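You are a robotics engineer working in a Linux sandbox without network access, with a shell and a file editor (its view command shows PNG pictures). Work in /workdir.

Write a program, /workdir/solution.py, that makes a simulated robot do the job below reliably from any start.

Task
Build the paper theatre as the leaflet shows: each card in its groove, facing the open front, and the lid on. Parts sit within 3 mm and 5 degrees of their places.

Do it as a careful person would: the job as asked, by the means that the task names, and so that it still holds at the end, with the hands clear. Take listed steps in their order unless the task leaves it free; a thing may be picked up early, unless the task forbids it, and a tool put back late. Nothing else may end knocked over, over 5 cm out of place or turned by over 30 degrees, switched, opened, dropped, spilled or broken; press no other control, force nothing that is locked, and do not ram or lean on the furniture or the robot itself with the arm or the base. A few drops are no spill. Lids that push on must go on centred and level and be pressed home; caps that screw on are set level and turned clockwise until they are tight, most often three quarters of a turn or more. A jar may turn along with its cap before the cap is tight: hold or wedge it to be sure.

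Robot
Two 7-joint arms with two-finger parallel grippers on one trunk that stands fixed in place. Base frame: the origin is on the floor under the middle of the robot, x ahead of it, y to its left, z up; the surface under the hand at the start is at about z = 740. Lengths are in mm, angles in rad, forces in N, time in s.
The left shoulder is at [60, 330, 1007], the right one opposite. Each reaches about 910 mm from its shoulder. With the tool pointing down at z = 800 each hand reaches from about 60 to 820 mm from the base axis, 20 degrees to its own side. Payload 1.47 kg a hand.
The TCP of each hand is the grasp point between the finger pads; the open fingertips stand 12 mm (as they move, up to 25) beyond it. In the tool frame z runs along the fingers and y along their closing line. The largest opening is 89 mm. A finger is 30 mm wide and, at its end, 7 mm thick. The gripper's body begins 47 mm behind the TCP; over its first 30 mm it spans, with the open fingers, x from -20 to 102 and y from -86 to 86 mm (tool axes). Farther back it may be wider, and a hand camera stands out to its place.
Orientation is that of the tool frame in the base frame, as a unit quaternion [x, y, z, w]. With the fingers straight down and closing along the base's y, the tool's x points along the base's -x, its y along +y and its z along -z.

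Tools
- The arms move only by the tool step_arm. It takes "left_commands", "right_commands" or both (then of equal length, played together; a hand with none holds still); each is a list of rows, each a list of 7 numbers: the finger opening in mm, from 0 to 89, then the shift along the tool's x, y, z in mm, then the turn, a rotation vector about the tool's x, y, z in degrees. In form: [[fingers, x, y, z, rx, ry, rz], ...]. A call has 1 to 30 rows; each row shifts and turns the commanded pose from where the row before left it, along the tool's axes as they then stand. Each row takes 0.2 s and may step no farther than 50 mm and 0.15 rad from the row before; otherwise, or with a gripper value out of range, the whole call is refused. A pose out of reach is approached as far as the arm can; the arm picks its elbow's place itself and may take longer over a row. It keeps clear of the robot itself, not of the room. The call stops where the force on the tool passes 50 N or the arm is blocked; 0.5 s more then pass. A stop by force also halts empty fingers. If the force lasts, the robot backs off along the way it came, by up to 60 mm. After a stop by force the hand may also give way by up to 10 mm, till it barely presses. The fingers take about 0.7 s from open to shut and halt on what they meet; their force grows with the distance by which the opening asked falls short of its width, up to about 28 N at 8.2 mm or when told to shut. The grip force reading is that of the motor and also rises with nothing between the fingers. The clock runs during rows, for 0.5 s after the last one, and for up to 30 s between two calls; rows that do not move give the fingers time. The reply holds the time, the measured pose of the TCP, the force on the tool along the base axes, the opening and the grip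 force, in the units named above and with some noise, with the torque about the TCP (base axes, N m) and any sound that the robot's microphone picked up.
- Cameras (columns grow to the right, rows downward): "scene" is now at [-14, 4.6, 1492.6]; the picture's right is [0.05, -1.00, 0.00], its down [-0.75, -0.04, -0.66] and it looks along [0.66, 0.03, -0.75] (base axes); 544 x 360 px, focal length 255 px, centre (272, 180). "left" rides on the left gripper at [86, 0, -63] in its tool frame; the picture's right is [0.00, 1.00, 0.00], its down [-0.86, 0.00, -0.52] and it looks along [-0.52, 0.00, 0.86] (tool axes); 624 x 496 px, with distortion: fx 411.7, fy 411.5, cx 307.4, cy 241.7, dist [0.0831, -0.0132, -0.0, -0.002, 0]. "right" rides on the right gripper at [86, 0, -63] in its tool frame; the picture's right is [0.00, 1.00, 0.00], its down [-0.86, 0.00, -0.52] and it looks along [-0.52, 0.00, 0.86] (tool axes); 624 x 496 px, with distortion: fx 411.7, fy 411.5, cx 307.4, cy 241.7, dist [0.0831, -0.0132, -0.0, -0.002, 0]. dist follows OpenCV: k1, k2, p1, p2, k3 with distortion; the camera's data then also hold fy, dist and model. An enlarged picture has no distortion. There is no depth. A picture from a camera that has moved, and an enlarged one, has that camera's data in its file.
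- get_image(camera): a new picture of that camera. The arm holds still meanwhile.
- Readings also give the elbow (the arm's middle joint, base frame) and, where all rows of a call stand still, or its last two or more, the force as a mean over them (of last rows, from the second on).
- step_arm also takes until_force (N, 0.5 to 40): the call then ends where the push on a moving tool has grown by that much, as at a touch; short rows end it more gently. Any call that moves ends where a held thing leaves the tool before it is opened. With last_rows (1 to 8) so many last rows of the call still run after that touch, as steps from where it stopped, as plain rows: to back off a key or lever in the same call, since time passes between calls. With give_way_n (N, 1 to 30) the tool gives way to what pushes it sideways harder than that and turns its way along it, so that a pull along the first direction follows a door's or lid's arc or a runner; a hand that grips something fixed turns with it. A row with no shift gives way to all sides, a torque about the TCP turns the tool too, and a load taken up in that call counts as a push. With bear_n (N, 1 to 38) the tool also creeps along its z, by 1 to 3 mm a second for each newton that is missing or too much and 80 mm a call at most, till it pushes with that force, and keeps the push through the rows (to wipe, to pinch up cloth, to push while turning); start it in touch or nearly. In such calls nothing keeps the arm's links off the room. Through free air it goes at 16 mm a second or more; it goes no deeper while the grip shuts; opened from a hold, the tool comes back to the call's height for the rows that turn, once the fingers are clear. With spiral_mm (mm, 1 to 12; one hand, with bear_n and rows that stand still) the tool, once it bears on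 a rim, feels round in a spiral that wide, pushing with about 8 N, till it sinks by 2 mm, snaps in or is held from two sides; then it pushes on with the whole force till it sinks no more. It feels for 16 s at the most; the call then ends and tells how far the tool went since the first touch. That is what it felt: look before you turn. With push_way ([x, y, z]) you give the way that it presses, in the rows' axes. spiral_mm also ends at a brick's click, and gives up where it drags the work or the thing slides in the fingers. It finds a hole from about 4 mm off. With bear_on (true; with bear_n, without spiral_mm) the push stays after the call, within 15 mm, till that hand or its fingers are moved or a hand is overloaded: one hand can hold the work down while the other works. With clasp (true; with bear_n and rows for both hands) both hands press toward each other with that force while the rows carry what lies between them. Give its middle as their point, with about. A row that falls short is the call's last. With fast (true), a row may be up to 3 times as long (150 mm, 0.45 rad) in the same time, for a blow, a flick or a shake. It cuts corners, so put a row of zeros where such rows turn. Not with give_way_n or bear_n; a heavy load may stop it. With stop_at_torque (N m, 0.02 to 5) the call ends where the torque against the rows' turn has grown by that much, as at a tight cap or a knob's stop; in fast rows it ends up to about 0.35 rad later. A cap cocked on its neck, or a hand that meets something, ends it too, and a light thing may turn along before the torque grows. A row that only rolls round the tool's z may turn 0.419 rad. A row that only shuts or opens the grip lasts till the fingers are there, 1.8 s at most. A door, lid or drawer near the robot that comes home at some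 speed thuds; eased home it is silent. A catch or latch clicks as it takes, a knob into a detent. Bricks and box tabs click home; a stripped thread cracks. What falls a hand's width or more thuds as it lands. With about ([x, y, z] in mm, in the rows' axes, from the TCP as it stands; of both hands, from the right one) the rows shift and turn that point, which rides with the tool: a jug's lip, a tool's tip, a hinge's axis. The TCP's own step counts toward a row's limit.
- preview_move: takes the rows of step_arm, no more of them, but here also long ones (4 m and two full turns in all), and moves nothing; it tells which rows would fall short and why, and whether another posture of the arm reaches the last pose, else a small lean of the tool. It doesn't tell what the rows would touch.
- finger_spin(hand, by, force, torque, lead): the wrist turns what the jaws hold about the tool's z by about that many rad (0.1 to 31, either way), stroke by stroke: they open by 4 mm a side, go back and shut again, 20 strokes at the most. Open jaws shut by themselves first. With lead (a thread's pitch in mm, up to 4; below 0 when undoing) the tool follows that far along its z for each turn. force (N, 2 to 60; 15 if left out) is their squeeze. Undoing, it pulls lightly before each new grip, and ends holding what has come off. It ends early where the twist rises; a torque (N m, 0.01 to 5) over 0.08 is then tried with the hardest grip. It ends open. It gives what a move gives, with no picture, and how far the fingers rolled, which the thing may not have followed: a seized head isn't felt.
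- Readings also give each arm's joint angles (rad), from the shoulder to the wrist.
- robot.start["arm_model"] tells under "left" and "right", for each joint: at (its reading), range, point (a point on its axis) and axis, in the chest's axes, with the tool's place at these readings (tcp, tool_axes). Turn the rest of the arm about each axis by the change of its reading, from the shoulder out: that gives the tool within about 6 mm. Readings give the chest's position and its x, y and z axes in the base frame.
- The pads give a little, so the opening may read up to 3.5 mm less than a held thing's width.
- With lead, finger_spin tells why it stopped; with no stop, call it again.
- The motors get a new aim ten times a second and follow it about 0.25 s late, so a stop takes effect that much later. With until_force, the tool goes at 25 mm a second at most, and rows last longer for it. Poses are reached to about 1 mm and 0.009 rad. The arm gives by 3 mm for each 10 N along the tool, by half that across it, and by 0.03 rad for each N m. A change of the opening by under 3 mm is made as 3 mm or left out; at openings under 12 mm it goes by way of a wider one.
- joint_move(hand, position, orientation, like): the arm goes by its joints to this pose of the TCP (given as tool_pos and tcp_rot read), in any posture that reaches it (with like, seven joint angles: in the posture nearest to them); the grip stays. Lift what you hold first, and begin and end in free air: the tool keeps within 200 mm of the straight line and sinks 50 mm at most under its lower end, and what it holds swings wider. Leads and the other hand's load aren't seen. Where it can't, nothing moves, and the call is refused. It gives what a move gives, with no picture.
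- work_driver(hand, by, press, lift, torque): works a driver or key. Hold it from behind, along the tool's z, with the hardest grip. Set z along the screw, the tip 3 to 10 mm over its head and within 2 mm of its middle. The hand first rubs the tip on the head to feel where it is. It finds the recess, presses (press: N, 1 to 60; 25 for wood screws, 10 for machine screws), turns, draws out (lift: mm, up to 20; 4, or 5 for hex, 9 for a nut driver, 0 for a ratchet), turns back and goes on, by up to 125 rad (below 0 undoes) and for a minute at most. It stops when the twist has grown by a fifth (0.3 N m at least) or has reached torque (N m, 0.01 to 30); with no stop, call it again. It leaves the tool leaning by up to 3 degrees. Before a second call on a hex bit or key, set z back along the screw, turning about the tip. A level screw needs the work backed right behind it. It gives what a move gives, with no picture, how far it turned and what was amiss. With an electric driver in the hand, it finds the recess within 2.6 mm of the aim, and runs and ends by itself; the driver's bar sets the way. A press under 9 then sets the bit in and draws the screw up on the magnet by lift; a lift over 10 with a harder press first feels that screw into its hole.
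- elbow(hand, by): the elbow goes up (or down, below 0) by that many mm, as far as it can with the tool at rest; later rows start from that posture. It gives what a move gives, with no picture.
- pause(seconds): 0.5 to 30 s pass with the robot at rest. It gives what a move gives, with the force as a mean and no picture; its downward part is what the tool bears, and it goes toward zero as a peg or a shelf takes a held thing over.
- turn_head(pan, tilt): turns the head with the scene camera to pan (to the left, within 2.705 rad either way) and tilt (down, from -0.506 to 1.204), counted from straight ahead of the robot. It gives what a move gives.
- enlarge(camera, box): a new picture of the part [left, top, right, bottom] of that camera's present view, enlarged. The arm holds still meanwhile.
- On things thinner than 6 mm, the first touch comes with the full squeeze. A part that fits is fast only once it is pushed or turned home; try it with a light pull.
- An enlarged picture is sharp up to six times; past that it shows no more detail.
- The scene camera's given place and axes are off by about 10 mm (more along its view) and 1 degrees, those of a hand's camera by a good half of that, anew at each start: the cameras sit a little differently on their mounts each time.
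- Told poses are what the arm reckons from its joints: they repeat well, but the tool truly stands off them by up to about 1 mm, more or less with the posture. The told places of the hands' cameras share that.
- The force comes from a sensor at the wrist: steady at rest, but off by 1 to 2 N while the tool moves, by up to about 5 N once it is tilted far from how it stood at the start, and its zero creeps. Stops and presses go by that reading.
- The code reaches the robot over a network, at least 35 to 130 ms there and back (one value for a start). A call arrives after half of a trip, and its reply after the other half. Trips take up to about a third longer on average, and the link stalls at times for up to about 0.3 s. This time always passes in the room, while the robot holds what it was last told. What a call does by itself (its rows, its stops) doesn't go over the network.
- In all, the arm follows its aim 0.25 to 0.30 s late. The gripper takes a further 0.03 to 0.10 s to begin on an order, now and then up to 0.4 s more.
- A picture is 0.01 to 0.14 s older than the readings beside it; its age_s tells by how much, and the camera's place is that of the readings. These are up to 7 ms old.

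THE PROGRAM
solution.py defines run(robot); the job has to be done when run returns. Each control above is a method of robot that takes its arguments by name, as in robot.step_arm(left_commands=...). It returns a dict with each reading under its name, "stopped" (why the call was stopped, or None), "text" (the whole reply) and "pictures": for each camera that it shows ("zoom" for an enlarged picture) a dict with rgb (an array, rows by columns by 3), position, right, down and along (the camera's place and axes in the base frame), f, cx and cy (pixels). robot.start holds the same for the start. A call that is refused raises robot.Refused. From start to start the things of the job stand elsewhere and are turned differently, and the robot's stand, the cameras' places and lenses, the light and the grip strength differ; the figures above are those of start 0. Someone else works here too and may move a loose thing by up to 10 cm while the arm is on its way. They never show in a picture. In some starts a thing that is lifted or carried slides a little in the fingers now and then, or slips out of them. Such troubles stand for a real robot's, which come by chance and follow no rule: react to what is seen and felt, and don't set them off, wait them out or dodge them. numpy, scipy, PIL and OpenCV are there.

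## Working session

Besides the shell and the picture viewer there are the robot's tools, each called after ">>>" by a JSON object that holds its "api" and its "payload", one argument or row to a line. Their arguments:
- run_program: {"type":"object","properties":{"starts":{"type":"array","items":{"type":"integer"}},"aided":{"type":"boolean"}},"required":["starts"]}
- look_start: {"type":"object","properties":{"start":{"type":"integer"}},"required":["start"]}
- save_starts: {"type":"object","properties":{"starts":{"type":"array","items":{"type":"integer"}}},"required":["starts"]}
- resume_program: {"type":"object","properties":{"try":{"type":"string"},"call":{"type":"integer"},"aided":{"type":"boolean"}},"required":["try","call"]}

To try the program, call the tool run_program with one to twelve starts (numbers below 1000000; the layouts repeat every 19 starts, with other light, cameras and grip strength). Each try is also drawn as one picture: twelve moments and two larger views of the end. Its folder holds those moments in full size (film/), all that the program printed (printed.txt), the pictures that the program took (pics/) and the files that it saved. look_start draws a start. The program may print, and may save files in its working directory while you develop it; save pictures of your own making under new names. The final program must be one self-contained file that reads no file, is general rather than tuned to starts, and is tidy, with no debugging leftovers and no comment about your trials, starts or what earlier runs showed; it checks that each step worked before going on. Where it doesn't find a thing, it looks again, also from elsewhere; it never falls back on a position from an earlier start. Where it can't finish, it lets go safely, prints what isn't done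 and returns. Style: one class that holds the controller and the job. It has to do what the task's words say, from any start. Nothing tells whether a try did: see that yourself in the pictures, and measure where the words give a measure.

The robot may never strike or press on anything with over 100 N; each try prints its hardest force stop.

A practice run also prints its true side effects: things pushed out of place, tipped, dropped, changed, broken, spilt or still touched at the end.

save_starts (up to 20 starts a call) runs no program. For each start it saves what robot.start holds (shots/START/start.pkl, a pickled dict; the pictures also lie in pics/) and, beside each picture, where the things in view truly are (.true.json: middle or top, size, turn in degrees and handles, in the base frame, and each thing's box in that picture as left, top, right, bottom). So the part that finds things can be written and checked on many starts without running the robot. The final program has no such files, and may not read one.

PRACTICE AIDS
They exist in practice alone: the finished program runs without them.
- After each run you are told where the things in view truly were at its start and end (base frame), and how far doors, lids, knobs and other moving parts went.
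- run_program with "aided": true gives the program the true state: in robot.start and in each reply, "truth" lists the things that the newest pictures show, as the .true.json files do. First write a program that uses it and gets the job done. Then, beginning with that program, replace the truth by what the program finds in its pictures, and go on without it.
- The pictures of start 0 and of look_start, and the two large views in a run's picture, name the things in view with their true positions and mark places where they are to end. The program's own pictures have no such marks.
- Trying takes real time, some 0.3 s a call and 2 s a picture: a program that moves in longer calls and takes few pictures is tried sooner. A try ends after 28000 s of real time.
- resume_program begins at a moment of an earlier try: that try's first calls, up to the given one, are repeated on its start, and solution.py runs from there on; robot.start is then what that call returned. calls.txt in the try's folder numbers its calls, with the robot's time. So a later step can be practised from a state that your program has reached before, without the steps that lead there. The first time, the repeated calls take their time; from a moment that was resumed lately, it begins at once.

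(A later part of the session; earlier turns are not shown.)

```bash
cd /workdir/dev; ls; cat mk.sh; wc -l p*.py; cat p1_head.py p2_models.py
```

```text
backup_v1.py
base.py
col.py
data.py
debug.py
dims.py
e2.py
e3.py
e4.py
e5.py
e6.py
e7.py
h.py
last.py
lay.png
lay.py
lay2.py
lg.sh
lib.py
m.png
m2.png
mk.sh
mont.py
p1_head.py
p2_models.py
p3_ctrl.py
p4_vision.py
p5_job.py
plot.py
t1.py
t2.py
t3.py
t4.py
t5.py
t6.py
truth.py
vis0.py
x1.py
x2.py
x3.py
x4.py
x5.py
x6.py
x7.py
x8.py
#!/bin/bash
cd /workdir/dev; cat p1_head.py p2_models.py p3_ctrl.py p4_vision.py p5_job.py "$@" > ../solution.py; python3 -m py_compile ../solution.py && wc -l ../solution.py
   66 p1_head.py
  206 p2_models.py
  130 p3_ctrl.py
  156 p4_vision.py
  349 p5_job.py
   10 plot.py
  917 total
"""Builds the paper theatre: seven cards into their grooves, back to front, then the lid."""
import cv2
import numpy as np
from scipy.spatial.transform import Rotation

SIDE = {"left": 1, "right": -1}
UP = np.array([0.0, 0.0, 1.0])
TABLE = 740.0
OPEN = 89.0


def frame(position=(0, 0, 0), turn=(0, 0, 0)):
    """A pose as a 4 x 4 matrix, from a position and a rotation vector in degrees."""
    pose = np.eye(4)
    pose[:3, :3] = Rotation.from_rotvec(np.radians(turn)).as_matrix()
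    pose[:3, 3] = position
    return pose


def upright(position, yaw):
    return frame(position, (0, 0, yaw))


def pointing_down(position, yaw):
    return upright(position, yaw) @ frame(turn=(0, 180, 0))


def turn_of(pose):
    return np.degrees(Rotation.from_matrix(pose[:3, :3]).as_rotvec())


def yaw_of(pose):
    return np.degrees(np.arctan2(-pose[0, 1], pose[1, 1]))


def wrap(angle):
    return (angle + 180.0) % 360.0 - 180.0


def levelled(pose, height=TABLE):
    return upright((*pose[:2, 3], height), yaw_of(pose))


def apart(first, second):
    """Distance in mm and angle in degrees between two poses."""
    gap = np.linalg.inv(first) @ second
    return np.array([np.linalg.norm(gap[:3, 3]), np.linalg.norm(turn_of(gap))])


def carry(pose, points):
    return np.asarray(points, float) @ pose[:3, :3].T + pose[:3, 3]


def shifted(pose, shift):
    return frame(shift) @ pose


def turned(pose, turn, about=None):
    """The pose turned by a rotation vector in base axes, about a point or its own origin."""
    about = pose[:3, 3] if about is None else np.asarray(about)
    return frame(about, turn) @ frame(-about) @ pose


inv = np.linalg.inv
norm = np.linalg.norm

# The kit, in mm. Every part's x runs along its width, y to its back and z up.
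# The case's origin is under its middle, a card's in its middle, the lid's on its top face.
ORDER = ["sky", "mountain", "pine", "cottage", "orchard", "fence", "arch"]
CASE_X, CASE_Y, CASE_Z = 68.6, 55.95, 102.7
WALL_X, WALL_Y, RIB_X, FLOOR = 60.85, 50.1, 56.15, 12.0
GROOVES = [42.0 - 15.0 * i for i in range(7)]
CARD = np.array([60.0, 0.75, 45.0])
LID_X, LID_Y, LID_PLATE, LID_HEIGHT, KNOB = 72.5, 59.7, 4.0, 12.0, 22.0
LID_PLAY = 0.8
PAPER_X, PAPER_Y = 66.5, 53.7
ROSES = [(-50, 31), (10, 42), (-21, -15), (-46, -27), (-6, -33), (23, -23), (22, -38),
         (44, -34), (51, -15)]
BOARD, STAND = 6.0, 12.0
FINGERTIP, PINCH = 25.0, 20.0
TRAVEL = TABLE + 235.0

# Colours as (log red/green, log blue/green).
COLOURS = {"sky": (-0.31, 0.55), "mountain": (0.32, 0.55), "pine": (-0.85, -0.01),
           "cottage": (1.2, 0.23), "orchard": (-0.51, -0.45), "fence": (0.2, -1.07),
           "rose": (1.05, 0.2), "wood": (0.15, -0.27)}

# How far a pose may be off, in its own axes: three shifts in mm and three turns in degrees.
FIXED = np.full(6, 1e-3)
STANDING = np.array([15, 15, 0.4, 0.2, 0.2, 8])
ROUGH = np.array([15, 15, 8, 1.5, 1.5, 8])
LEANING = np.array([15, 15, 1, 2.5, 0.5, 8])
PINCHED = np.array([5, 1, 5, 1, 4, 1])
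SLOTTED = np.array([0.05, 0.2, 5, 0.1, 1, 0.1])
BY_KNOB = np.array([4, 4, 5, 4, 4, 5])
UNKNOWN_MOUNT = np.array([8, 8, 10, 0.8, 0.8, 0.8])
KNOWN_MOUNT = np.array([3, 3, 3, 0.3, 0.3, 0.3])


def line(start, end, count):
    return np.linspace(start, end, 2 * count + 1)[1::2]


def edge_model(edges, **rest):
    """Samples edges given as (start, end, samples, way to the side with more of the tone)."""
    points = np.vstack([line(a, b, count) for a, b, count, _ in edges])
    counts = [edge[2] for edge in edges]
    along = np.repeat([np.subtract(b, a) / norm(np.subtract(b, a)) for a, b, _, _ in edges], counts, 0)
    toward = np.repeat([np.zeros(3) if edge[3] is None else edge[3] for edge in edges], counts, 0)
    return {"points": points, "along": along, "toward": toward, "channels": np.eye(3), **rest}


def case_model():
    x, y, z = CASE_X, CASE_Y, CASE_Z
    edges = [((-x, y, z), (x, y, z), 14, None), ((-WALL_X, WALL_Y, z), (WALL_X, WALL_Y, z), 14, None),
             ((-x, y, 0), (x, y, 0), 10, None), ((-x, -y, 0), (x, -y, 0), 10, None),
             ((-RIB_X, -y, FLOOR), (RIB_X, -y, FLOOR), 8, None),
             ((-RIB_X, WALL_Y, FLOOR), (RIB_X, WALL_Y, FLOOR), 6, None)]
    boxes = [((-x, WALL_Y, 0), (x, y, z)), ((-x, -y, 0), (x, y, FLOOR))]
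    fine, rib_top, taper = [], z - 0.8, z - 6.0
    for s in (-1, 1):
        edges += [((s * x, -y, z), (s * x, y, z), 14, None), ((s * x, -y, 0), (s * x, y, 0), 10, None),
                  ((s * WALL_X, -y, z), (s * WALL_X, WALL_Y, z), 14, None),
                  ((s * x, -y, 0), (s * x, -y, z), 10, None), ((s * x, y, 0), (s * x, y, z), 10, None),
                  ((s * RIB_X, -y, FLOOR), (s * RIB_X, -y, taper), 8, None),
                  ((s * x, -y, z), (s * WALL_X, -y, z), 2, None)]
        boxes += [np.sort([(s * WALL_X, -y, 0), (s * x, y, z)], 0),
                  np.sort([(s * RIB_X, -y, 0), (s * x, y, taper)], 0)]
        for groove in GROOVES:
            for e in (-1, 1):
                slot, mouth = groove + 1.23 * e, groove + 3.26 * e
                edges.append(((s * RIB_X, slot, FLOOR), (s * RIB_X, slot, taper), 3, (0, e, 0)))
                fine.append(((s * RIB_X, mouth, rib_top), (s * WALL_X, mouth, rib_top), 1, (0, e, 0)))
            if groove != GROOVES[-1]:
                fine.append(((s * RIB_X, groove - 4, rib_top), (s * RIB_X, groove - 11, rib_top), 1, None))
    model = edge_model(edges + fine, boxes=boxes, tone="light", full=0.35)
    model["bold"] = np.abs(model["toward"]).sum(1) == 0
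    return model


def card_model(name, in_stand):
    edges, faces = [], []
    for axis, count in ((0, 14), (1, 1), (2, 12)):
        along, first, second = np.roll(np.eye(3), -axis, 0)
        for a, b in ((-1, -1), (-1, 1), (1, -1), (1, 1)):
            out = a * first + b * second
            edges.append(((out - along) * CARD, (out + along) * CARD, count, -out))
            faces += [(a * first, b * second)] * count
    bars = [line((-58, 0, 39), (58, 0, 39), 10)]
    around = [line((-58, 0, 53), (58, 0, 53), 10)]
    for s in (-1, 1):
        bars += [line((s * 56, 0, -44), (s * 56, 0, 36), 8), line((s * 36, 0, -41), (s * 58, 0, -41), 2)]
        around += [line((s * 67, 0, -40), (s * 67, 0, 45), 8), line((s * 36, 0, -53), (s * 58, 0, -53), 2)]
    window = np.vstack([line((-42, 0, z), (42, 0, z), 6) for z in (-15, 0, 15)])
    probes = [(name, np.vstack(bars), 1.0), (name, np.vstack(around), -0.7)]
    if name == "sky":
        probes = [(name, np.vstack(bars + [window]), 1.0), (name, np.vstack(around), -1.0)]
    if name == "arch":
        probes = [(name, np.vstack(bars), 1.3), (name, np.vstack(around), -0.65), (name, window, -0.65),
                  ("rose", np.array([(-46, 0, 32), (46, 0, 32)]), 0.4)]
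    boxes = [(-CARD, CARD)]
    if in_stand:
        boxes.append(((-31, -9, -46), (31, 9, -33)))
        probes += [("wood", line((-28, -7, -35), (28, -7, -35), 6), 0.5),
                   ("wood", line((-28, -26, -45), (28, -26, -45), 6), -0.5)]
    return edge_model(edges, boxes=boxes, tone=name, faces=np.array(faces), probes=probes,
                      full=0.9 if in_stand else 0.55)


def lid_model():
    edges = []
    for s in (-1, 1):
        edges += [((s * PAPER_X, -PAPER_Y, 0), (s * PAPER_X, PAPER_Y, 0), 24, (s, 0, 0)),
                  ((-PAPER_X, s * PAPER_Y, 0), (PAPER_X, s * PAPER_Y, 0), 28, (0, s, 0))]
    roses = np.c_[ROSES, np.zeros(len(ROSES))]
    bare = np.array([(-25, 35, 0), (-25, 15, 0), (30, 20, 0), (50, 35, 0), (50, 12, 0), (-52, 2, 0)])
    rim = np.vstack([line(a, b, 5) for a, b, _, _ in edges])
    probes = [("rose", roses, 1.0), ("rose", bare, -1.0),
              ("wood", rim * 1.05, 0.3), ("wood", rim * 0.93, -0.3)]
    boxes = [((-LID_X, -LID_Y, -LID_HEIGHT), (LID_X, LID_Y, 0)), ((-12, -12, 0), (12, 12, KNOB + 1))]
    return edge_model(edges, boxes=boxes, tone="warm", probes=probes, full=1.05,
                      channels=np.array([[1.0], [0.0], [-1.0]]))


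def gripper_boxes(opening):
    half, tip = opening / 2, FINGERTIP - 12.0 * (opening / OPEN) ** 2
    boxes = [((-40, -45, -200), (40, 45, -47))]
    for s in (-1, 1):
        boxes += [np.sort([(-17, s * half, -50), (17, s * (half + 9), tip + 1)], 0),
                  np.sort([(-17, s * half, -50), (17, s * (half + 18), tip - 14)], 0),
                  np.sort([(-19, s * half, -60), (19, s * (half + 30), tip - 40)], 0)]
    return boxes


def project(view, points):
    """Pixels of points given in the camera's frame."""
    depth = np.maximum(points[..., 2], 1.0)
    x, y = points[..., 0] / depth, points[..., 1] / depth
    k1, k2, p1, p2, k3 = view["dist"]
    r = np.minimum(x * x + y * y, 2.0)
    gain = 1 + r * (k1 + r * (k2 + r * k3))
    bent = [x * gain + 2 * p1 * x * y + p2 * (r + 2 * x * x), y * gain + p1 * (r + 2 * y * y) + 2 * p2 * x * y]
    return np.stack(bent, -1) * view["focal"] + view["centre"]


def sample(image, pixels):
    grid = pixels.reshape(len(pixels), -1, 2).astype(np.float32)
    values = cv2.remap(image, grid, None, cv2.INTER_LINEAR)
    return values.reshape(pixels.shape[:-1] + image.shape[2:])


def hidden(points, eye, boxes):
    """Which points the boxes hide from the eye."""
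    rays = (eye - points)[:, None] + 1e-9
    boxes = np.asarray(boxes, float)
    low = (boxes[:, 0] + 0.25 - points[:, None]) / rays
    high = (boxes[:, 1] - 0.25 - points[:, None]) / rays
    enter, leave = np.minimum(low, high).max(2), np.maximum(low, high).min(2)
    return ((enter < leave) & (leave > 0) & (enter < 1)).any(1)


def tone(view, name):
    """A picture of how much each pixel has of a colour or quality."""
    if name not in view["tones"]:
        image = view["image"]
        logs = np.log(image + 8)
        red, blue = logs[..., 0] - logs[..., 1], logs[..., 2] - logs[..., 1]
        if name == "light":
            result = logs[..., 1]
        elif name == "warm":
            result = (image[..., 0] - image[..., 2]) / 100
        elif name == "arch":
            bright = np.clip((logs[..., 1] - np.median(logs[..., 1]) + 0.6) / 0.9, 0, 1)
            result = bright * np.clip(2.4 - np.hypot(red, blue) / 0.11, 0, 1)
        else:
            size = norm(COLOURS[name])
            a, b = np.array(COLOURS[name]) / size
            depth, off = (red * a + blue * b) / size, red * b - blue * a
            result = np.clip(depth / 0.3 - 1.2, 0, 1) * np.exp(-(off / 0.24) ** 4)
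        view["tones"][name] = result.astype(np.float32)
    return view["tones"][name]


def edge_field(view, blur):
    """Strength and doubled direction of the edges between wooden surfaces and their ground."""
    light = tone(view, "light")
    dx, dy = (cv2.Sobel(light, cv2.CV_32F, *order) / 8 for order in ((1, 0), (0, 1)))
    power = cv2.GaussianBlur(dx * dx + dy * dy, (0, 0), 1.0) + 0.015 ** 2
    field = np.dstack([dx * dx - dy * dy, 2 * dx * dy]) / power[..., None]
    wooden = cv2.dilate(cv2.GaussianBlur(tone(view, "wood"), (0, 0), 1.5), np.ones((5, 5)))
    return cv2.GaussianBlur(field * wooden[..., None], (0, 0), blur) * blur ** 0.5


def find_edges(view, model, pixels, normals, polarity, reach):
    """Offset along each normal to the likeliest edge within reach, and that edge's weight."""
    steps = np.arange(-reach - 2, reach + 2.01, 0.5)
    tangents = normals[:, ::-1] * (1, -1)
    grid = (pixels[:, None, None] + steps[:, None, None] * normals[:, None, None]
            + np.linspace(-2.5, 2.5, 5)[:, None] * tangents[:, None, None])
    profile = sample(view["image"], grid).mean(2) @ model["channels"]
    slope = norm(profile[:, 2:] - profile[:, :-2], axis=2)[:, 1:-1]
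    shade = sample(tone(view, model["tone"]), grid).mean(2)
    agrees = ((shade[:, 4:] - shade[:, :-4]) * polarity[:, None] > 0.02) | (polarity == 0)[:, None]
    steps, middle = steps[3:-3], slope[:, 1:-1]
    peak = (middle >= slope[:, :-2]) & (middle > slope[:, 2:]) & agrees[:, 1:-1] & (middle > 2)
    score = peak * np.minimum(middle, 10 + 0.15 * middle) * np.exp(-1.5 * (steps / reach) ** 2)
    rows, best = np.arange(len(pixels)), score.argmax(1)
    before, top, after = (slope[rows, best + i] for i in range(3))
    offset = steps[best] + 0.25 * (before - after) / np.minimum(before - 2 * top + after, -1e-6)
    found = score.max(1) > 0
    return np.where(found, offset, 0.0), found * np.minimum(top / 8, 1)
```

```bash
cd /workdir/dev; cat p3_ctrl.py p4_vision.py
```

```text
class Theatre:
    def __init__(self, robot):
        self.robot = robot
        self.state = robot.start
        self.opening = {hand: OPEN for hand in SIDE}
        self.aim = {hand: self.tool(hand) for hand in SIDE}
        self.arm = {hand: self.measure_arm(hand) for hand in SIDE}
        self.mount = {camera: np.eye(4) for camera in ("scene", *SIDE)}
        self.models = {"case": case_model(), "lid": lid_model()}
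        for name in ORDER:
            self.models[name] = card_model(name, in_stand=False)
            self.models["standing " + name] = card_model(name, in_stand=True)
        self.overview, self.tiles = None, []
        self.place = {}
        self.done = []

    # ------------------------------------------------------------------ arms

    def measure_arm(self, hand):
        """Shoulder, greatest stretch, and the wrist's place behind and beside the tool."""
        model = self.robot.start["arm_model"][hand]
        points, axis = np.array(model["point"]), np.array(model["axis"][6])
        wrist = points[5] - model["tcp"]
        return {"shoulder": points[1] + self.robot.start["chest position"],
                "stretch": norm(points[3] - points[1]) + norm(points[4] - points[3]),
                "behind": abs(wrist @ axis), "beside": norm(np.cross(wrist, axis))}

    def tool(self, hand):
        pose = frame(self.state[hand + "_tool_pos"])
        pose[:3, :3] = Rotation.from_quat(self.state[hand + "_tcp_rot"]).as_matrix()
        return pose

    def spare_reach(self, hand, pose):
        arm = self.arm[hand]
        line = carry(pose, (0, 0, -arm["behind"])) - arm["shoulder"]
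        across = norm(np.cross(line, pose[:3, 2])) - arm["beside"]
        return arm["stretch"] - 13.0 - np.hypot(line @ pose[:3, 2], across)

    def leaned(self, hand, pose, outward=None, about=None):
        """The pose with the wrist leaned toward the shoulder just as far as reach asks."""
        if outward is None:
            outward = pose[:3, 3] - self.arm[hand]["shoulder"]
        axis = np.cross(outward, UP)
        for lean in np.arange(0.0, 45.0, 0.5):
            trial = turned(pose, axis / norm(axis) * lean, about)
            if self.spare_reach(hand, trial) >= 0:
                return trial
        raise RuntimeError(f"a place is out of the {hand} arm's reach")

    def split(self, hand, pose):
        """Position, tilt, yaw and wrist roll; the yaw is counted on through the roll's range."""
        axis = np.cross(-UP, pose[:3, 2])
        tilt = axis / max(norm(axis), 1e-9) * np.degrees(np.arccos(np.clip(-pose[2, 2], -1, 1)))
        line = pose[:3, 3] - self.arm[hand]["shoulder"]
        bearing = np.degrees(np.arctan2(line[1], line[0]))
        roll = wrap(yaw_of(turned(pose, -tilt)) - bearing - 180.0)
        return np.r_[pose[:3, 3], tilt, bearing + 180.0 + roll], roll

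    def rows(self, hand, poses, step):
        """Rows of step_arm that lead through the poses."""
        last = self.aim[hand]
        start, roll = self.split(hand, last)
        joint = SIDE[hand] * np.degrees(self.state[hand + "_joint angles"][6])
        start[6] += 360.0 * round((joint - roll) / 360.0)
        rows = []
        for pose in poses:
            end = self.split(hand, pose)[0]
            way = end - start
            count = int(np.ceil(max(norm(way[:3]) / step, (norm(way[3:6]) + abs(way[6])) / 8.0, 1)))
            for i in range(1, count + 1):
                at = start + way * i / count
                here = turned(pointing_down(at[:3], at[6]), at[3:6])
                change = inv(last) @ here
                rows.append([self.opening[hand], *change[:3, 3], *turn_of(change)])
                last = here
            start = end
        return rows

    def play(self, hand, rows, **options):
        for first in range(0, len(rows), 30):
            part = [[float(value) for value in row] for row in rows[first:first + 30]]
            self.state = self.robot.step_arm(**{hand + "_commands": part}, **options)
            if self.state["stopped"]:
                return False
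        return True

    def still(self, hand, count=2):
        return [[self.opening[hand], 0, 0, 0, 0, 0, 0]] * count

    def track(self, hand, aim):
        """Notes the commanded pose, which lies within the arm's resolution of the measured one."""
        tool = self.tool(hand)
        self.aim[hand] = shifted(turned(tool, np.clip(turn_of(aim @ inv(tool)), -0.33, 0.33)),
                                 np.clip(aim[:3, 3] - tool[:3, 3], -0.65, 0.65))

    def move(self, hand, *poses, step=40.0, until=None):
        """Goes through the poses; False where a touch or a loss ended the move early."""
        options = {"until_force": until} if until else {}
        arrived = self.play(hand, self.rows(hand, poses, step) + self.still(hand), **options)
        if not arrived:
            self.rest()
        self.track(hand, poses[-1])
        if arrived and (apart(poses[-1], self.tool(hand)) > (8, 3)).any():
            raise RuntimeError(f"the {hand} arm fell short of its aim")
        return arrived

    def rest(self, seconds=0.5):
        self.state = self.robot.pause(seconds=seconds)

    def grip(self, hand, opening):
        self.opening[hand] = opening
        self.play(hand, self.still(hand, 4))
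        return self.state[hand + "_finger_gap"]

    def parking(self, hand):
        return pointing_down((540, 500 * SIDE[hand], TABLE + 290), 90 * SIDE[hand])

    def unfold(self, hand):
        """From any posture to the parking place, with the elbow up and the wrist mid-range."""
        pose = self.parking(hand)
        try:
            self.state = self.robot.joint_move(
                hand=hand, position=pose[:3, 3].tolist(),
                orientation=Rotation.from_matrix(pose[:3, :3]).as_quat().tolist(),
                like=[-0.25, 0.15, -0.1, 1.75, 0.0, 1.25, -1.9])
        except self.robot.Refused:
            pass
        self.track(hand, pose)
        self.move(hand, pose)

    # --------------------------------------------------------------- cameras

    def view(self, camera, picture):
        told = frame(picture["position"])
        axes = np.column_stack([picture[axis] for axis in ("right", "down", "along")])
        told[:3, :3] = Rotation.from_matrix(axes).as_matrix()
        return {"camera": camera, "told": told, "tones": {},
                "image": cv2.GaussianBlur(picture["rgb"].astype(np.float32), (0, 0), 0.7),
                "focal": np.array([picture["f"], picture.get("fy", picture["f"])]),
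                "centre": np.array([picture["cx"], picture["cy"]]) - 0.5,
                "dist": picture.get("dist", np.zeros(5)),
                "grippers": [(self.tool(hand), gripper_boxes(self.state[hand + "_finger_gap"]))
                             for hand in SIDE]}

    def look(self, camera):
        return self.view(camera, self.robot.get_image(camera=camera)["pictures"][camera])

    def eye(self, view):
        return view["told"] @ self.mount[view["camera"]]

    def zoom(self, point, width):
        """The scene camera's enlarged view of a field that wide around a point."""
        local = carry(inv(self.eye(self.overview)), point)
        size = np.array(self.overview["image"].shape[1::-1])
        half = size / size[0] * min(width / 2 * self.overview["focal"][0] / local[2], size[0] / 2)
        middle = np.clip(project(self.overview, local), half, size - half)
        box = [int(round(value)) for value in (*(middle - half), *(middle + half))]
        return self.view("scene", self.robot.enlarge(camera="scene", box=box)["pictures"]["zoom"])

    def in_sight(self, view, eye, name, pose, things):
        """Which of a part's edge samples are not hidden by the things or by the grippers."""
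        points = carry(pose, self.models[name]["points"])
        solids = [(at, self.models[thing]["boxes"]) for thing, at in things] + view["grippers"]
        return ~np.any([hidden(carry(inv(at), points), carry(inv(at), eye[:3, 3]), boxes)
                        for at, boxes in solids], 0)

    def scan(self, view, name, guess, span, step, turns, axes, screens):
        """Scores shifts along two axes and turns about the third; the best place for each turn."""
        model, seen = self.models[name], inv(self.eye(view))
        blur = max(0.45 * step * view["focal"][0] / norm(carry(seen, guess[:3, 3])), 1.0)
        line_up = np.arange(-span, span + 0.01, step)
        shifts = np.stack(np.meshgrid(line_up, line_up), -1).reshape(-1, 2) @ axes[:, :2].T
        moved = (shifts @ seen[:3, :3].T).astype(np.float32)[:, None]
        probes = model.get("probes")
        maps = ([cv2.GaussianBlur(tone(view, colour), (0, 0), blur) for colour, _, _ in probes]
                if probes else edge_field(view, blur))
        results = []
        for turn in turns:
            pose = turned(guess, axes[:, 2] * turn)
            local = seen @ pose
            if probes:
                score = sum(weight * sample(image, project(view, carry(local, points) + moved)).mean(1)
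                            for image, (_, points, weight) in zip(maps, probes))
            else:
                shown = self.in_sight(view, self.eye(view), name, pose, [(name, pose), *screens])
                chosen = np.flatnonzero(shown & (model["bold"] | (blur < 2.5)))[::2]
                if len(chosen) < 8:
                    continue
                points = carry(local, model["points"][chosen])
                way = project(view, points + model["along"][chosen] @ local[:3, :3].T) - project(view, points)
                angle = 2 * np.arctan2(way[:, 1], way[:, 0])
                wanted = -np.column_stack([np.cos(angle), np.sin(angle)])
                score = (sample(maps, project(view, points + moved)) * wanted).sum(2).mean(1)
            results.append((score.max(), shifted(pose, shifts[score.argmax()])))
        return sorted(results, key=lambda result: -result[0])

    def locate(self, view, name, guess, span, swing, spread, lifts=(0,), axes=np.eye(3), screens=()):
        """Looks for a part within span mm and swing degrees of a guess.

        Gives how sure the find is, from 0 to 1, and the pose that fits the picture best.
        """
        step = 8.0 if span > 60 else 4.0
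        turns = np.linspace(-swing, swing, 2 * int(np.ceil(swing / (7.5 if swing > 30 else 5.0))) + 1)
        found = self.scan(view, name, guess, 0, 2.0, [0], axes, screens)
        for lift in lifts:
            picked = []
            for _, pose in self.scan(view, name, shifted(guess, axes[:, 2] * lift), span, step, turns, axes, screens):
                if len(picked) < 3 and all((apart(other, pose) > (15, 16)).any() for other in picked):
                    picked.append(pose)
                    found += self.scan(view, name, pose, step + 2, 2.0, range(-6, 7, 2), axes, screens)[:1]
        top = max([0] + [score for score, _ in found])
        best = 0.0, guess
        for score, pose in found:
            if score > 0.65 * top:
                (pose,), (share,), _ = self.fit([view], [(name, pose, spread)], screens=screens)
                sure = share * min(score / self.models[name]["full"], 1.0)
                best = max(best, (sure, pose), key=lambda result: result[0])
        return best

    def match(self, view, eye, name, pose, things, reach):
        """Pairs the part's edge samples that should be in sight with edges in the picture."""
        model, local = self.models[name], inv(eye) @ pose
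        points = model["points"]
        pixels = project(view, carry(local, points))
        shown = ((pixels > reach + 4) & (pixels < np.array(view["image"].shape[1::-1]) - reach - 5)).all(1)
        shown &= self.in_sight(view, eye, name, pose, things)
        if "faces" in model:
            facing = np.einsum("nfk,nk->nf", model["faces"], inv(local)[:3, 3] - points) > 0
            shown &= facing[:, 0] != facing[:, 1]
        if not shown.any():
            return None
        points, pixels = points[shown], pixels[shown]
        normals = (project(view, carry(local, points + model["along"][shown])) - pixels)[:, ::-1] * (-1, 1)
        normals /= norm(normals, axis=1, keepdims=True) + 1e-9
        toward = project(view, carry(local, points + model["toward"][shown])) - pixels
        offset, weight = find_edges(view, model, pixels, normals, np.sign((toward * normals).sum(1)), reach)
        return points, pixels + offset[:, None] * normals, normals, weight

    def fit(self, views, parts, loose=None, reaches=(8, 5, 3, 2), screens=()):
        """Fits parts, given as (name, pose, spread), and the cameras' mounts to the views' edges.

        Gives the poses, the share of each part's edges that were found, and the mounts.
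        Screens are further (name, pose) that only hide things; loose is the mounts' spread.
        """
        cameras = sorted({view["camera"] for view in views})
        origins = [pose for _, pose, _ in parts] + [self.mount[camera] for camera in cameras]
        spread = np.concatenate([spread for _, _, spread in parts]
                                + [(loose or {}).get(camera, FIXED) for camera in cameras])
        change = np.zeros(len(spread))

        def placed(values):
            return [origin @ frame(v[:3], v[3:]) for origin, v in zip(origins, values.reshape(-1, 6))]

        def eye_of(view, poses):
            return view["told"] @ poses[len(parts) + cameras.index(view["camera"])]

        def misses(values):
            poses = placed(values)
            return np.concatenate([
                ((project(view, carry(inv(eye_of(view, poses)) @ poses[i], points)) - pixels) * normals).sum(1)
                for view, i, (points, pixels, normals, _) in pairs])

        for reach in reaches:
            poses = placed(change)
            things = [(part[0], pose) for part, pose in zip(parts, poses)] + list(screens)
            pairs = [(view, i, self.match(view, eye_of(view, poses), part[0], poses[i], things, reach))
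                     for view in views for i, part in enumerate(parts)]
            pairs = [pair for pair in pairs if pair[2] is not None]
            if not pairs:
                return origins[:len(parts)], [0.0] * len(parts), self.mount
            strength = np.concatenate([pair[2][3] for pair in pairs])
            miss = misses(change)
            slopes = np.column_stack([(misses(change + nudge) - miss) / 0.01
                                      for nudge in np.eye(len(change)) * 0.01])
            step = np.zeros(len(change))
            for scale in (0.5 * reach, 0.35 * reach, 0.25 * reach, 0.25 * reach):
                weight = strength / (1 + ((miss + slopes @ step) / scale) ** 2) ** 2 / 0.5
                step = -np.linalg.solve(slopes.T @ (slopes * weight[:, None]) + np.diag(spread ** -2.0),
                                        slopes.T @ (miss * weight) + change / spread ** 2)
            change += step
        good = (np.abs(misses(change)) < 1.2) & (strength > 0)
        owner = np.concatenate([np.full(len(pair[2][3]), pair[1]) for pair in pairs])
        shares = [good[owner == i].sum() / max((owner == i).sum(), 20) for i in range(len(parts))]
        poses = placed(change)
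        return poses[:len(parts)], shares, {**self.mount, **dict(zip(cameras, poses[len(parts):]))}
```

```bash
cd /workdir/dev; cat p5_job.py
```

```text
    # --------------------------------------------------------- finding parts

    def nearer_hand(self, pose):
        return min(SIDE, key=lambda hand: norm(pose[:3, 3] - self.arm[hand]["shoulder"]))

    def park(self, hand):
        if norm(self.tool(hand)[:3, 3] - self.parking(hand)[:3, 3]) > 10:
            self.travel(hand, self.parking(hand))
        if np.abs(np.array(self.state[hand + "_joint angles"])[[0, 2, 4]]).max() > 1.0:
            self.unfold(hand)

    def travel(self, hand, pose):
        """Up, across above everything on the table, and down to a pose."""
        way = []
        for end in (self.tool(hand), pose):
            if end[2, 3] < TRAVEL - 5:
                way.append(self.leaned(hand, shifted(end, UP * (TRAVEL - end[2, 3]))))
        return self.move(hand, *way, pose)

    def hover(self, hand, point, yaw, aside=0.0):
        """Brings the hand over a point so that its camera has what lies below in view."""
        self.park("left" if hand == "right" else "right")
        self.travel(hand, self.leaned(hand, pointing_down(point, yaw) @ frame((20, aside, 0))))
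        return self.look(hand)

    def survey(self, by_hand=False):
        """Pictures of the whole table, each with the place that it shows."""
        if by_hand:
            zones = [(x, y, TABLE + 290) for y in (450, 200, -50, -300) for x in (450, 680)]
            self.tiles = [(self.hover("left" if y > 0 else "right", (x, y, z), 180), (x, y))
                          for x, y, z in zones]
        for hand in SIDE:
            self.park(hand)
        if not by_hand:
            self.tiles = [(self.zoom((640, y, TABLE + 40), 640), (640, y)) for y in (420, 80, -260)]

    def sightings(self, name):
        """Yields where a part seems to be: by the last survey first, then by new ones."""
        height = {"case": 0.0, "lid": BOARD + LID_HEIGHT}.get(name, BOARD + CARD[2])
        swing = 180 if name in ("case", "lid") else 60
        for attempt in range(4):
            if attempt:
                self.survey(by_hand=attempt == 2)
            sure, pose = max((self.locate(view, name, upright((*zone, TABLE + height), -90), 260, swing, ROUGH)
                              for view, zone in self.tiles), key=lambda result: result[0])
            if sure > 0.5:
                yield levelled(pose, TABLE + height)
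        raise RuntimeError(f"the {name} was not found")

    def calibrate(self, hand):
        """Looks at the case from four sides, for its place and for how the hand's camera sits."""
        views, seen = [], []
        case = self.place["case"]
        for yaw, aside in ((90, 40), (150, -40), (210, 40), (270, -40))[::SIDE[hand]]:
            views.append(self.hover(hand, carry(case, UP * (CASE_Z + 135)), yaw, aside))
            sure, pose = self.locate(views[-1], "case", case, 56, 15, ROUGH, lifts=np.arange(-18, 19, 4.5))
            if sure < 0.7:
                return False
            seen.append(pose)
            case = levelled(pose)
        terms = np.vstack([np.c_[view["told"][:3, :3], -np.eye(3)[:, :2]] for view in views])
        gaps = np.concatenate([UP * TABLE - pose[:3, 3] for pose in seen])
        solution = np.linalg.lstsq(terms, gaps, rcond=None)[0]
        if np.abs(terms @ solution - gaps).max() > 3:
            return False
        self.mount[hand] = shifted(self.mount[hand], solution[:3])
        case = upright((*solution[3:], TABLE), yaw_of(case))
        (case,), (share,), self.mount = self.fit(views, [("case", case, STANDING * (1, 1, 0.05, 1, 1, 1))],
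                                                 loose={hand: UNKNOWN_MOUNT}, reaches=(8, 6, 4, 3, 2))
        self.place["case"] = case
        return share > 0.7

    def calibrate_head(self):
        """Sets the head's camera by the case, whose place a hand has just measured."""
        case = self.place["case"]
        for hand in SIDE:
            self.park(hand)
        view = self.zoom(carry(case, UP * 50), 400)
        sure, seen = self.locate(view, "case", case, 56, 10, ROUGH)
        if sure < 0.6:
            return False
        shift = view["told"][:3, :3].T @ (case[:3, 3] - seen[:3, 3])
        self.mount["scene"] = shifted(self.mount["scene"], shift)
        _, (share,), self.mount = self.fit([view], [("case", case, FIXED)], loose={"scene": UNKNOWN_MOUNT * 2})
        return share > 0.6

    # -------------------------------------------------------------- the case

    def work_place(self):
        """A bare place that both hands reach well, with a clear way to it from the case."""
        view, start = self.look("scene"), self.place["case"][:3, 3]
        corner, cell = np.array([250.0, -350.0, TABLE]), 5.0
        grid = corner + cell * np.stack(np.mgrid[:130, :160, :1], -1)[:, :, 0]
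        wooden = sample(tone(view, "wood"), project(view, carry(inv(self.eye(view)), grid)))
        bare = (cv2.blur(wooden, (5, 5)) > 0.3) | (norm(grid - start, axis=2) < 100)
        room = cell * cv2.distanceTransform(bare.astype(np.uint8), cv2.DIST_L2, 5)

        def cost(spot):
            way = sample(room, (line(start, spot, 12) - corner)[:, 1::-1] / cell)
            there = room[tuple(((spot - corner)[:2] / cell).astype(int))]
            return norm(spot[:2] - (450, 30)) + 8 * max(110 - there, 0) + 4 * max(95 - way.min(), 0)

        return upright(min(grid[30:70:2, 40:120:2].reshape(-1, 3), key=cost), -90)

    def wall_hold(self, hand, goal):
        """The handiest hold on a wall of the case for carrying it to the goal."""
        case, options = self.place["case"], []
        level, side = CASE_Z - 8, (CASE_X + RIB_X) / 2
        for point, yaw, bother in (((0, (CASE_Y + WALL_Y) / 2, level), 0, 0),
                                   ((side, 12, level), 90, 80), ((-side, 12, level), 90, 80)):
            for flip in (0, 180):
                pose = case @ pointing_down(point, yaw + flip)
                along = pose[:3, 0] * np.sign(pose[:3, 0] @ (pose[:3, 3] - self.arm[hand]["shoulder"]))
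                try:
                    hold = inv(case) @ shifted(self.leaned(hand, shifted(pose, UP * 40), along), UP * -40)
                except RuntimeError:
                    continue
                (first, roll), (last, end_roll) = (self.split(hand, at @ hold) for at in (case, goal))
                strain = 10 * max(abs(roll) - 140, abs(end_roll) - 140, 0)
                options.append((bother + strain + 10 * norm(first[3:6]) + abs(last[6] - first[6]) / 2,
                                hold, last[6] - first[6]))
        if not options:
            raise RuntimeError("the case is out of reach")
        return min(options, key=lambda option: option[0])[1:]

    def carry_case(self, hand, goal):
        case = self.place["case"]
        hold, turn = self.wall_hold(hand, goal)
        self.opening[hand] = 34.0
        self.travel(hand, shifted(case @ hold, UP * 42))
        if self.move(hand, case @ hold, step=5, until=5) and self.grip(hand, 0.0) > 3:
            way = [upright(case[:3, 3] + (goal - case)[:3, 3] * part + UP * 20, yaw_of(case) + turn * part)
                   for part in np.linspace(0, 1, int(abs(turn) / 5) + 12)]
            if self.move(hand, *[pose @ hold for pose in way], step=12):
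                self.move(hand, goal @ hold, step=4, until=8)
            self.place["case"] = levelled(self.tool(hand) @ inv(hold))
        self.grip(hand, 34.0)
        self.move(hand, self.tool(hand) @ frame((0, 0, -45)), step=15)
        self.opening[hand] = OPEN

    def set_out_case(self):
        """Stands the case between the hands with its open front toward the robot."""
        for _ in range(3):
            for self.place["case"] in self.sightings("case"):
                hand = self.nearer_hand(self.place["case"])
                if self.calibrate(hand) and self.calibrate_head():
                    break
            goal = self.work_place()
            self.carry_case(hand, goal)
            if all(self.calibrate(hand) for hand in (hand, "left" if hand == "right" else "right")):
                if (apart(goal, self.place["case"]) < (40, 15)).all() and self.calibrate_head():
                    return
            self.survey()
        raise RuntimeError("the case could not be set out")

    # ------------------------------------------------------ taking and aiming

    def find(self, name, offset, spread):
        """The hand for a part and the part's pose, as that hand sees it from an offset."""
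        for pose in self.sightings(name):
            for _ in range(3):
                hand = self.nearer_hand(pose)
                self.opening[hand] = OPEN
                yaw = 180 if name == "lid" else yaw_of(pose) + (180 if hand == "left" else 0)
                view = self.hover(hand, carry(pose, offset), yaw)
                sure, seen = self.locate(view, name, pose, 48, 25, spread)
                if sure < 0.6:
                    break
                if (apart(pose, seen) < (15, 12)).all():
                    return hand, seen
                pose = levelled(seen, pose[2, 3])

    def holds(self, hand):
        return self.opening[hand] == 0 and self.state[hand + "_finger_gap"] > 0.5

    def sight(self, hand, name, held):
        """Measures the case and the part held over it, with the head and the hand at once.

        Gives the part's pose in the hand, or None where the two were not both made out.
        """
        case, part = levelled(self.place["case"]), self.tool(hand) @ held
        views = [self.zoom(carry(case, UP * 95), 380), self.look(hand)]
        if name == "lid":
            spread = BY_KNOB
            _, part = self.locate(views[1], name, part, 8, 15, spread, lifts=(-10, -5, 0), axes=part[:3, :3])
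        else:
            spread = PINCHED
            _, part = self.locate(views[0], name, part, 24, 25, spread, axes=part[:3, [2, 0, 1]])
        sure, case = self.locate(views[0], "case", case, 12, 5, STANDING, screens=[(name, part)])
        if sure < 0.55:
            wide = self.zoom(carry(case, UP * 50), 640)
            sure, case = self.locate(wide, "case", case, 136, 60, STANDING, screens=[(name, part)])
            if sure > 0.5:
                self.place["case"] = levelled(case)
            return None
        (case, part), shares, _ = self.fit(views, [("case", levelled(case), STANDING), (name, part, spread)],
                                           loose={"scene": KNOWN_MOUNT}, reaches=(8, 6, 4, 3, 2, 2))
        self.note("sight", name, shares, inv(case) @ part, inv(self.tool(hand)) @ part, case)
        if min(shares) < 0.6:
            return None
        self.place["case"] = case
        return inv(self.tool(hand)) @ part

    def line_up(self, hand, name, held, goal):
        """Steers the held part to a pose in the case's frame; gives its pose in the hand."""
        clearance = 22.0
        for attempt in range(8):
            aim = self.place["case"] @ shifted(goal, UP * clearance)
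            if apart(aim, self.tool(hand) @ held)[0] > 50:
                self.travel(hand, aim @ inv(held))
            else:
                self.move(hand, aim @ inv(held), step=8)
            if not self.holds(hand):
                raise RuntimeError(f"the {name} slipped out of the fingers")
            seen = self.sight(hand, name, held)
            if seen is None:
                clearance = 24.0 + 3 * attempt
                continue
            held = seen
            if (apart(self.place["case"] @ goal, self.tool(hand) @ held) < (2.5, 1.5)).all():
                return held
            clearance = 0.0
        raise RuntimeError(f"the {name} could not be lined up with the case")

    def lead(self, hand, held, poses, step, until):
        """Leads the held part through poses in the case's frame, up to a touch."""
        return self.move(hand, *[self.place["case"] @ pose @ inv(held) for pose in poses], step=step, until=until)

    # ------------------------------------------------------------- the cards

    def take_card(self, name):
        """Draws a card from its stand; gives the hand and the card's pose in it."""
        hand, card = self.find("standing " + name, (0, -50, 125), LEANING)
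        hold = pointing_down((0, 0, CARD[2] - PINCH + FINGERTIP), 180 if hand == "left" else 0)
        grasp = self.leaned(hand, card @ hold, card[:3, 1], carry(card, (0, 0, -CARD[2])))
        self.opening[hand] = 30.0 + 2.5 * apart(card @ hold, grasp)[1]
        self.move(hand, self.leaned(hand, grasp @ frame((0, 0, -35))))
        if not self.move(hand, grasp, step=5, until=4) or not 0.6 < self.grip(hand, 0.0) < 4:
            raise RuntimeError(f"the {name} card was missed")
        self.move(hand, self.leaned(hand, grasp @ frame((0, 0, -25))), step=5)
        return hand, inv(hold)

    def insert_card(self, hand, name, held):
        """Dips one corner into the groove, draws it to the wall, and levels the card going down."""
        groove = GROOVES[ORDER.index(name)]

        def dipped(gap, height, tilt=4.0):
            corner = (WALL_X - gap + min(height, 0) * np.tan(np.radians(tilt)), groove, CASE_Z + height)
            return frame(corner, (0, tilt, 0)) @ frame((-CARD[0], 0, CARD[2]))

        for attempt in range(5):
            held = self.line_up(hand, name, held, dipped(2.6, 5))
            level = frame((0, groove, CASE_Z + CARD[2] - 16))
            tips = carry(level @ inv(held), [(-15, 0, FINGERTIP), (15, 0, FINGERTIP)])[:, 2].min() - CASE_Z
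            push = 0.3 + 0.4 * attempt
            if (self.lead(hand, held, [dipped(2.6, 5), dipped(2.6, -4)], 1.5, 3.5)
                    and self.lead(hand, held, [dipped(-push, -4), dipped(-push, -12)], 1.5, 7)
                    and self.lead(hand, held, [level, shifted(level, UP * (2.5 - tips))], 4, 9)):
                self.grip(hand, 20.0)
                return
            self.note("blocked", name, inv(self.place["case"]) @ self.tool(hand) @ held)
            depth = CASE_Z + CARD[2] - (inv(self.place["case"]) @ self.tool(hand) @ held)[2, 3]
            self.move(hand, shifted(self.aim[hand], UP * (depth + 25)), step=5)
        raise RuntimeError(f"the {name} card would not go into its groove")

    def seat(self, name):
        return frame((0, GROOVES[ORDER.index(name)], FLOOR + CARD[2]))

    def card_is_seated(self, name):
        view = self.zoom(carry(self.place["case"], UP * 60), 350)
        _, case = self.locate(view, "case", levelled(self.place["case"]), 12, 5, STANDING)
        (case, card), shares, _ = self.fit([view], [("case", case, STANDING),
                                                    (name, case @ self.seat(name), SLOTTED)])
        self.note("seated", name, shares, inv(case) @ card)
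        return min(shares) > 0.5 and (apart(case @ self.seat(name), card) < (2.5, 2)).all()

    def install_card(self, name):
        hand, held = self.take_card(name)
        self.insert_card(hand, name, held)
        self.park(hand)
        if not self.card_is_seated(name):
            raise RuntimeError(f"the {name} card is not seated")
        self.models["case"]["boxes"].append(carry(self.seat(name), [-CARD, CARD]))

    # --------------------------------------------------------------- the lid

    def take_lid(self):
        hand, lid = self.find("lid", UP * 170, STANDING)
        case = self.place["case"]
        outline = np.stack(np.mgrid[-45:116:20, -90:91:20, :1], -1).reshape(-1, 3)

        def cost(hold):
            beside = np.abs(carry(inv(case) @ lid @ hold, outline))[:, :2] - (CASE_X, CASE_Y)
            rolls = [abs(self.split(hand, at @ hold)[1]) for at in (lid, case)]
            return max(rolls) + 20 * max(10 - beside.max(1).min(), 0)

        hold = min((pointing_down(UP * (FINGERTIP + 2), yaw) for yaw in range(0, 360, 15)), key=cost)
        self.opening[hand] = 50.0
        self.travel(hand, lid @ shifted(hold, UP * 35))
        if not self.move(hand, lid @ hold, step=5, until=5) or not 15 < self.grip(hand, 0.0) < 28:
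            raise RuntimeError("the lid was missed")
        self.move(hand, lid @ shifted(hold, UP * 20), step=5)
        return hand, inv(hold)

    def put_lid_on(self, hand, held):
        """Hooks a back corner of the lid over the case's, draws it snug, levels and presses it."""
        def dipped(gap, height, tilt=3.0):
            corner = frame((CASE_X + gap, CASE_Y + gap, CASE_Z + height), (-tilt, tilt, 0))
            return corner @ frame((-CASE_X - LID_PLAY, -CASE_Y - LID_PLAY, LID_HEIGHT))

        home = frame(UP * (CASE_Z + LID_PLATE))
        for attempt in range(5):
            held = self.line_up(hand, "lid", held, dipped(3, 5))
            pull = 0.2 + 0.3 * attempt
            if (self.lead(hand, held, [dipped(3, 5), dipped(3, -3.5)], 1.5, 4)
                    and self.lead(hand, held, [dipped(-pull, -3.5), dipped(-pull, -3.5, 1.5), dipped(-pull, -3.5, 0)], 1, 8)):
                self.lead(hand, held, [shifted(home, UP * 3), shifted(home, UP * -7)], 1, 15)
                self.note("lid down", inv(self.place["case"]) @ self.tool(hand) @ held)
                self.grip(hand, 50.0)
                return
            self.note("blocked lid", inv(self.place["case"]) @ self.tool(hand) @ held)
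            self.move(hand, shifted(self.aim[hand], UP * 25), step=5)
        raise RuntimeError("the lid would not go on")

    def install_lid(self):
        hand, held = self.take_lid()
        self.put_lid_on(hand, held)
        self.opening[hand] = OPEN
        view = self.hover(hand, carry(self.place["case"], UP * (CASE_Z + 150)), 180)
        sure, lid = self.locate(view, "lid", self.place["case"] @ frame(UP * (CASE_Z + LID_PLATE)), 12, 5, ROUGH)
        self.note("lid on", sure, inv(self.place["case"]) @ lid)
        self.park(hand)

    def build(self):
        for hand in SIDE:
            self.unfold(hand)
        self.state = self.robot.turn_head(pan=0.1, tilt=0.85)
        self.overview = self.look("scene")
        self.survey()
        self.set_out_case()
        self.survey()
        for name in ORDER:
            self.install_card(name)
        self.install_lid()


def run(robot):
    Theatre(robot).build()
```

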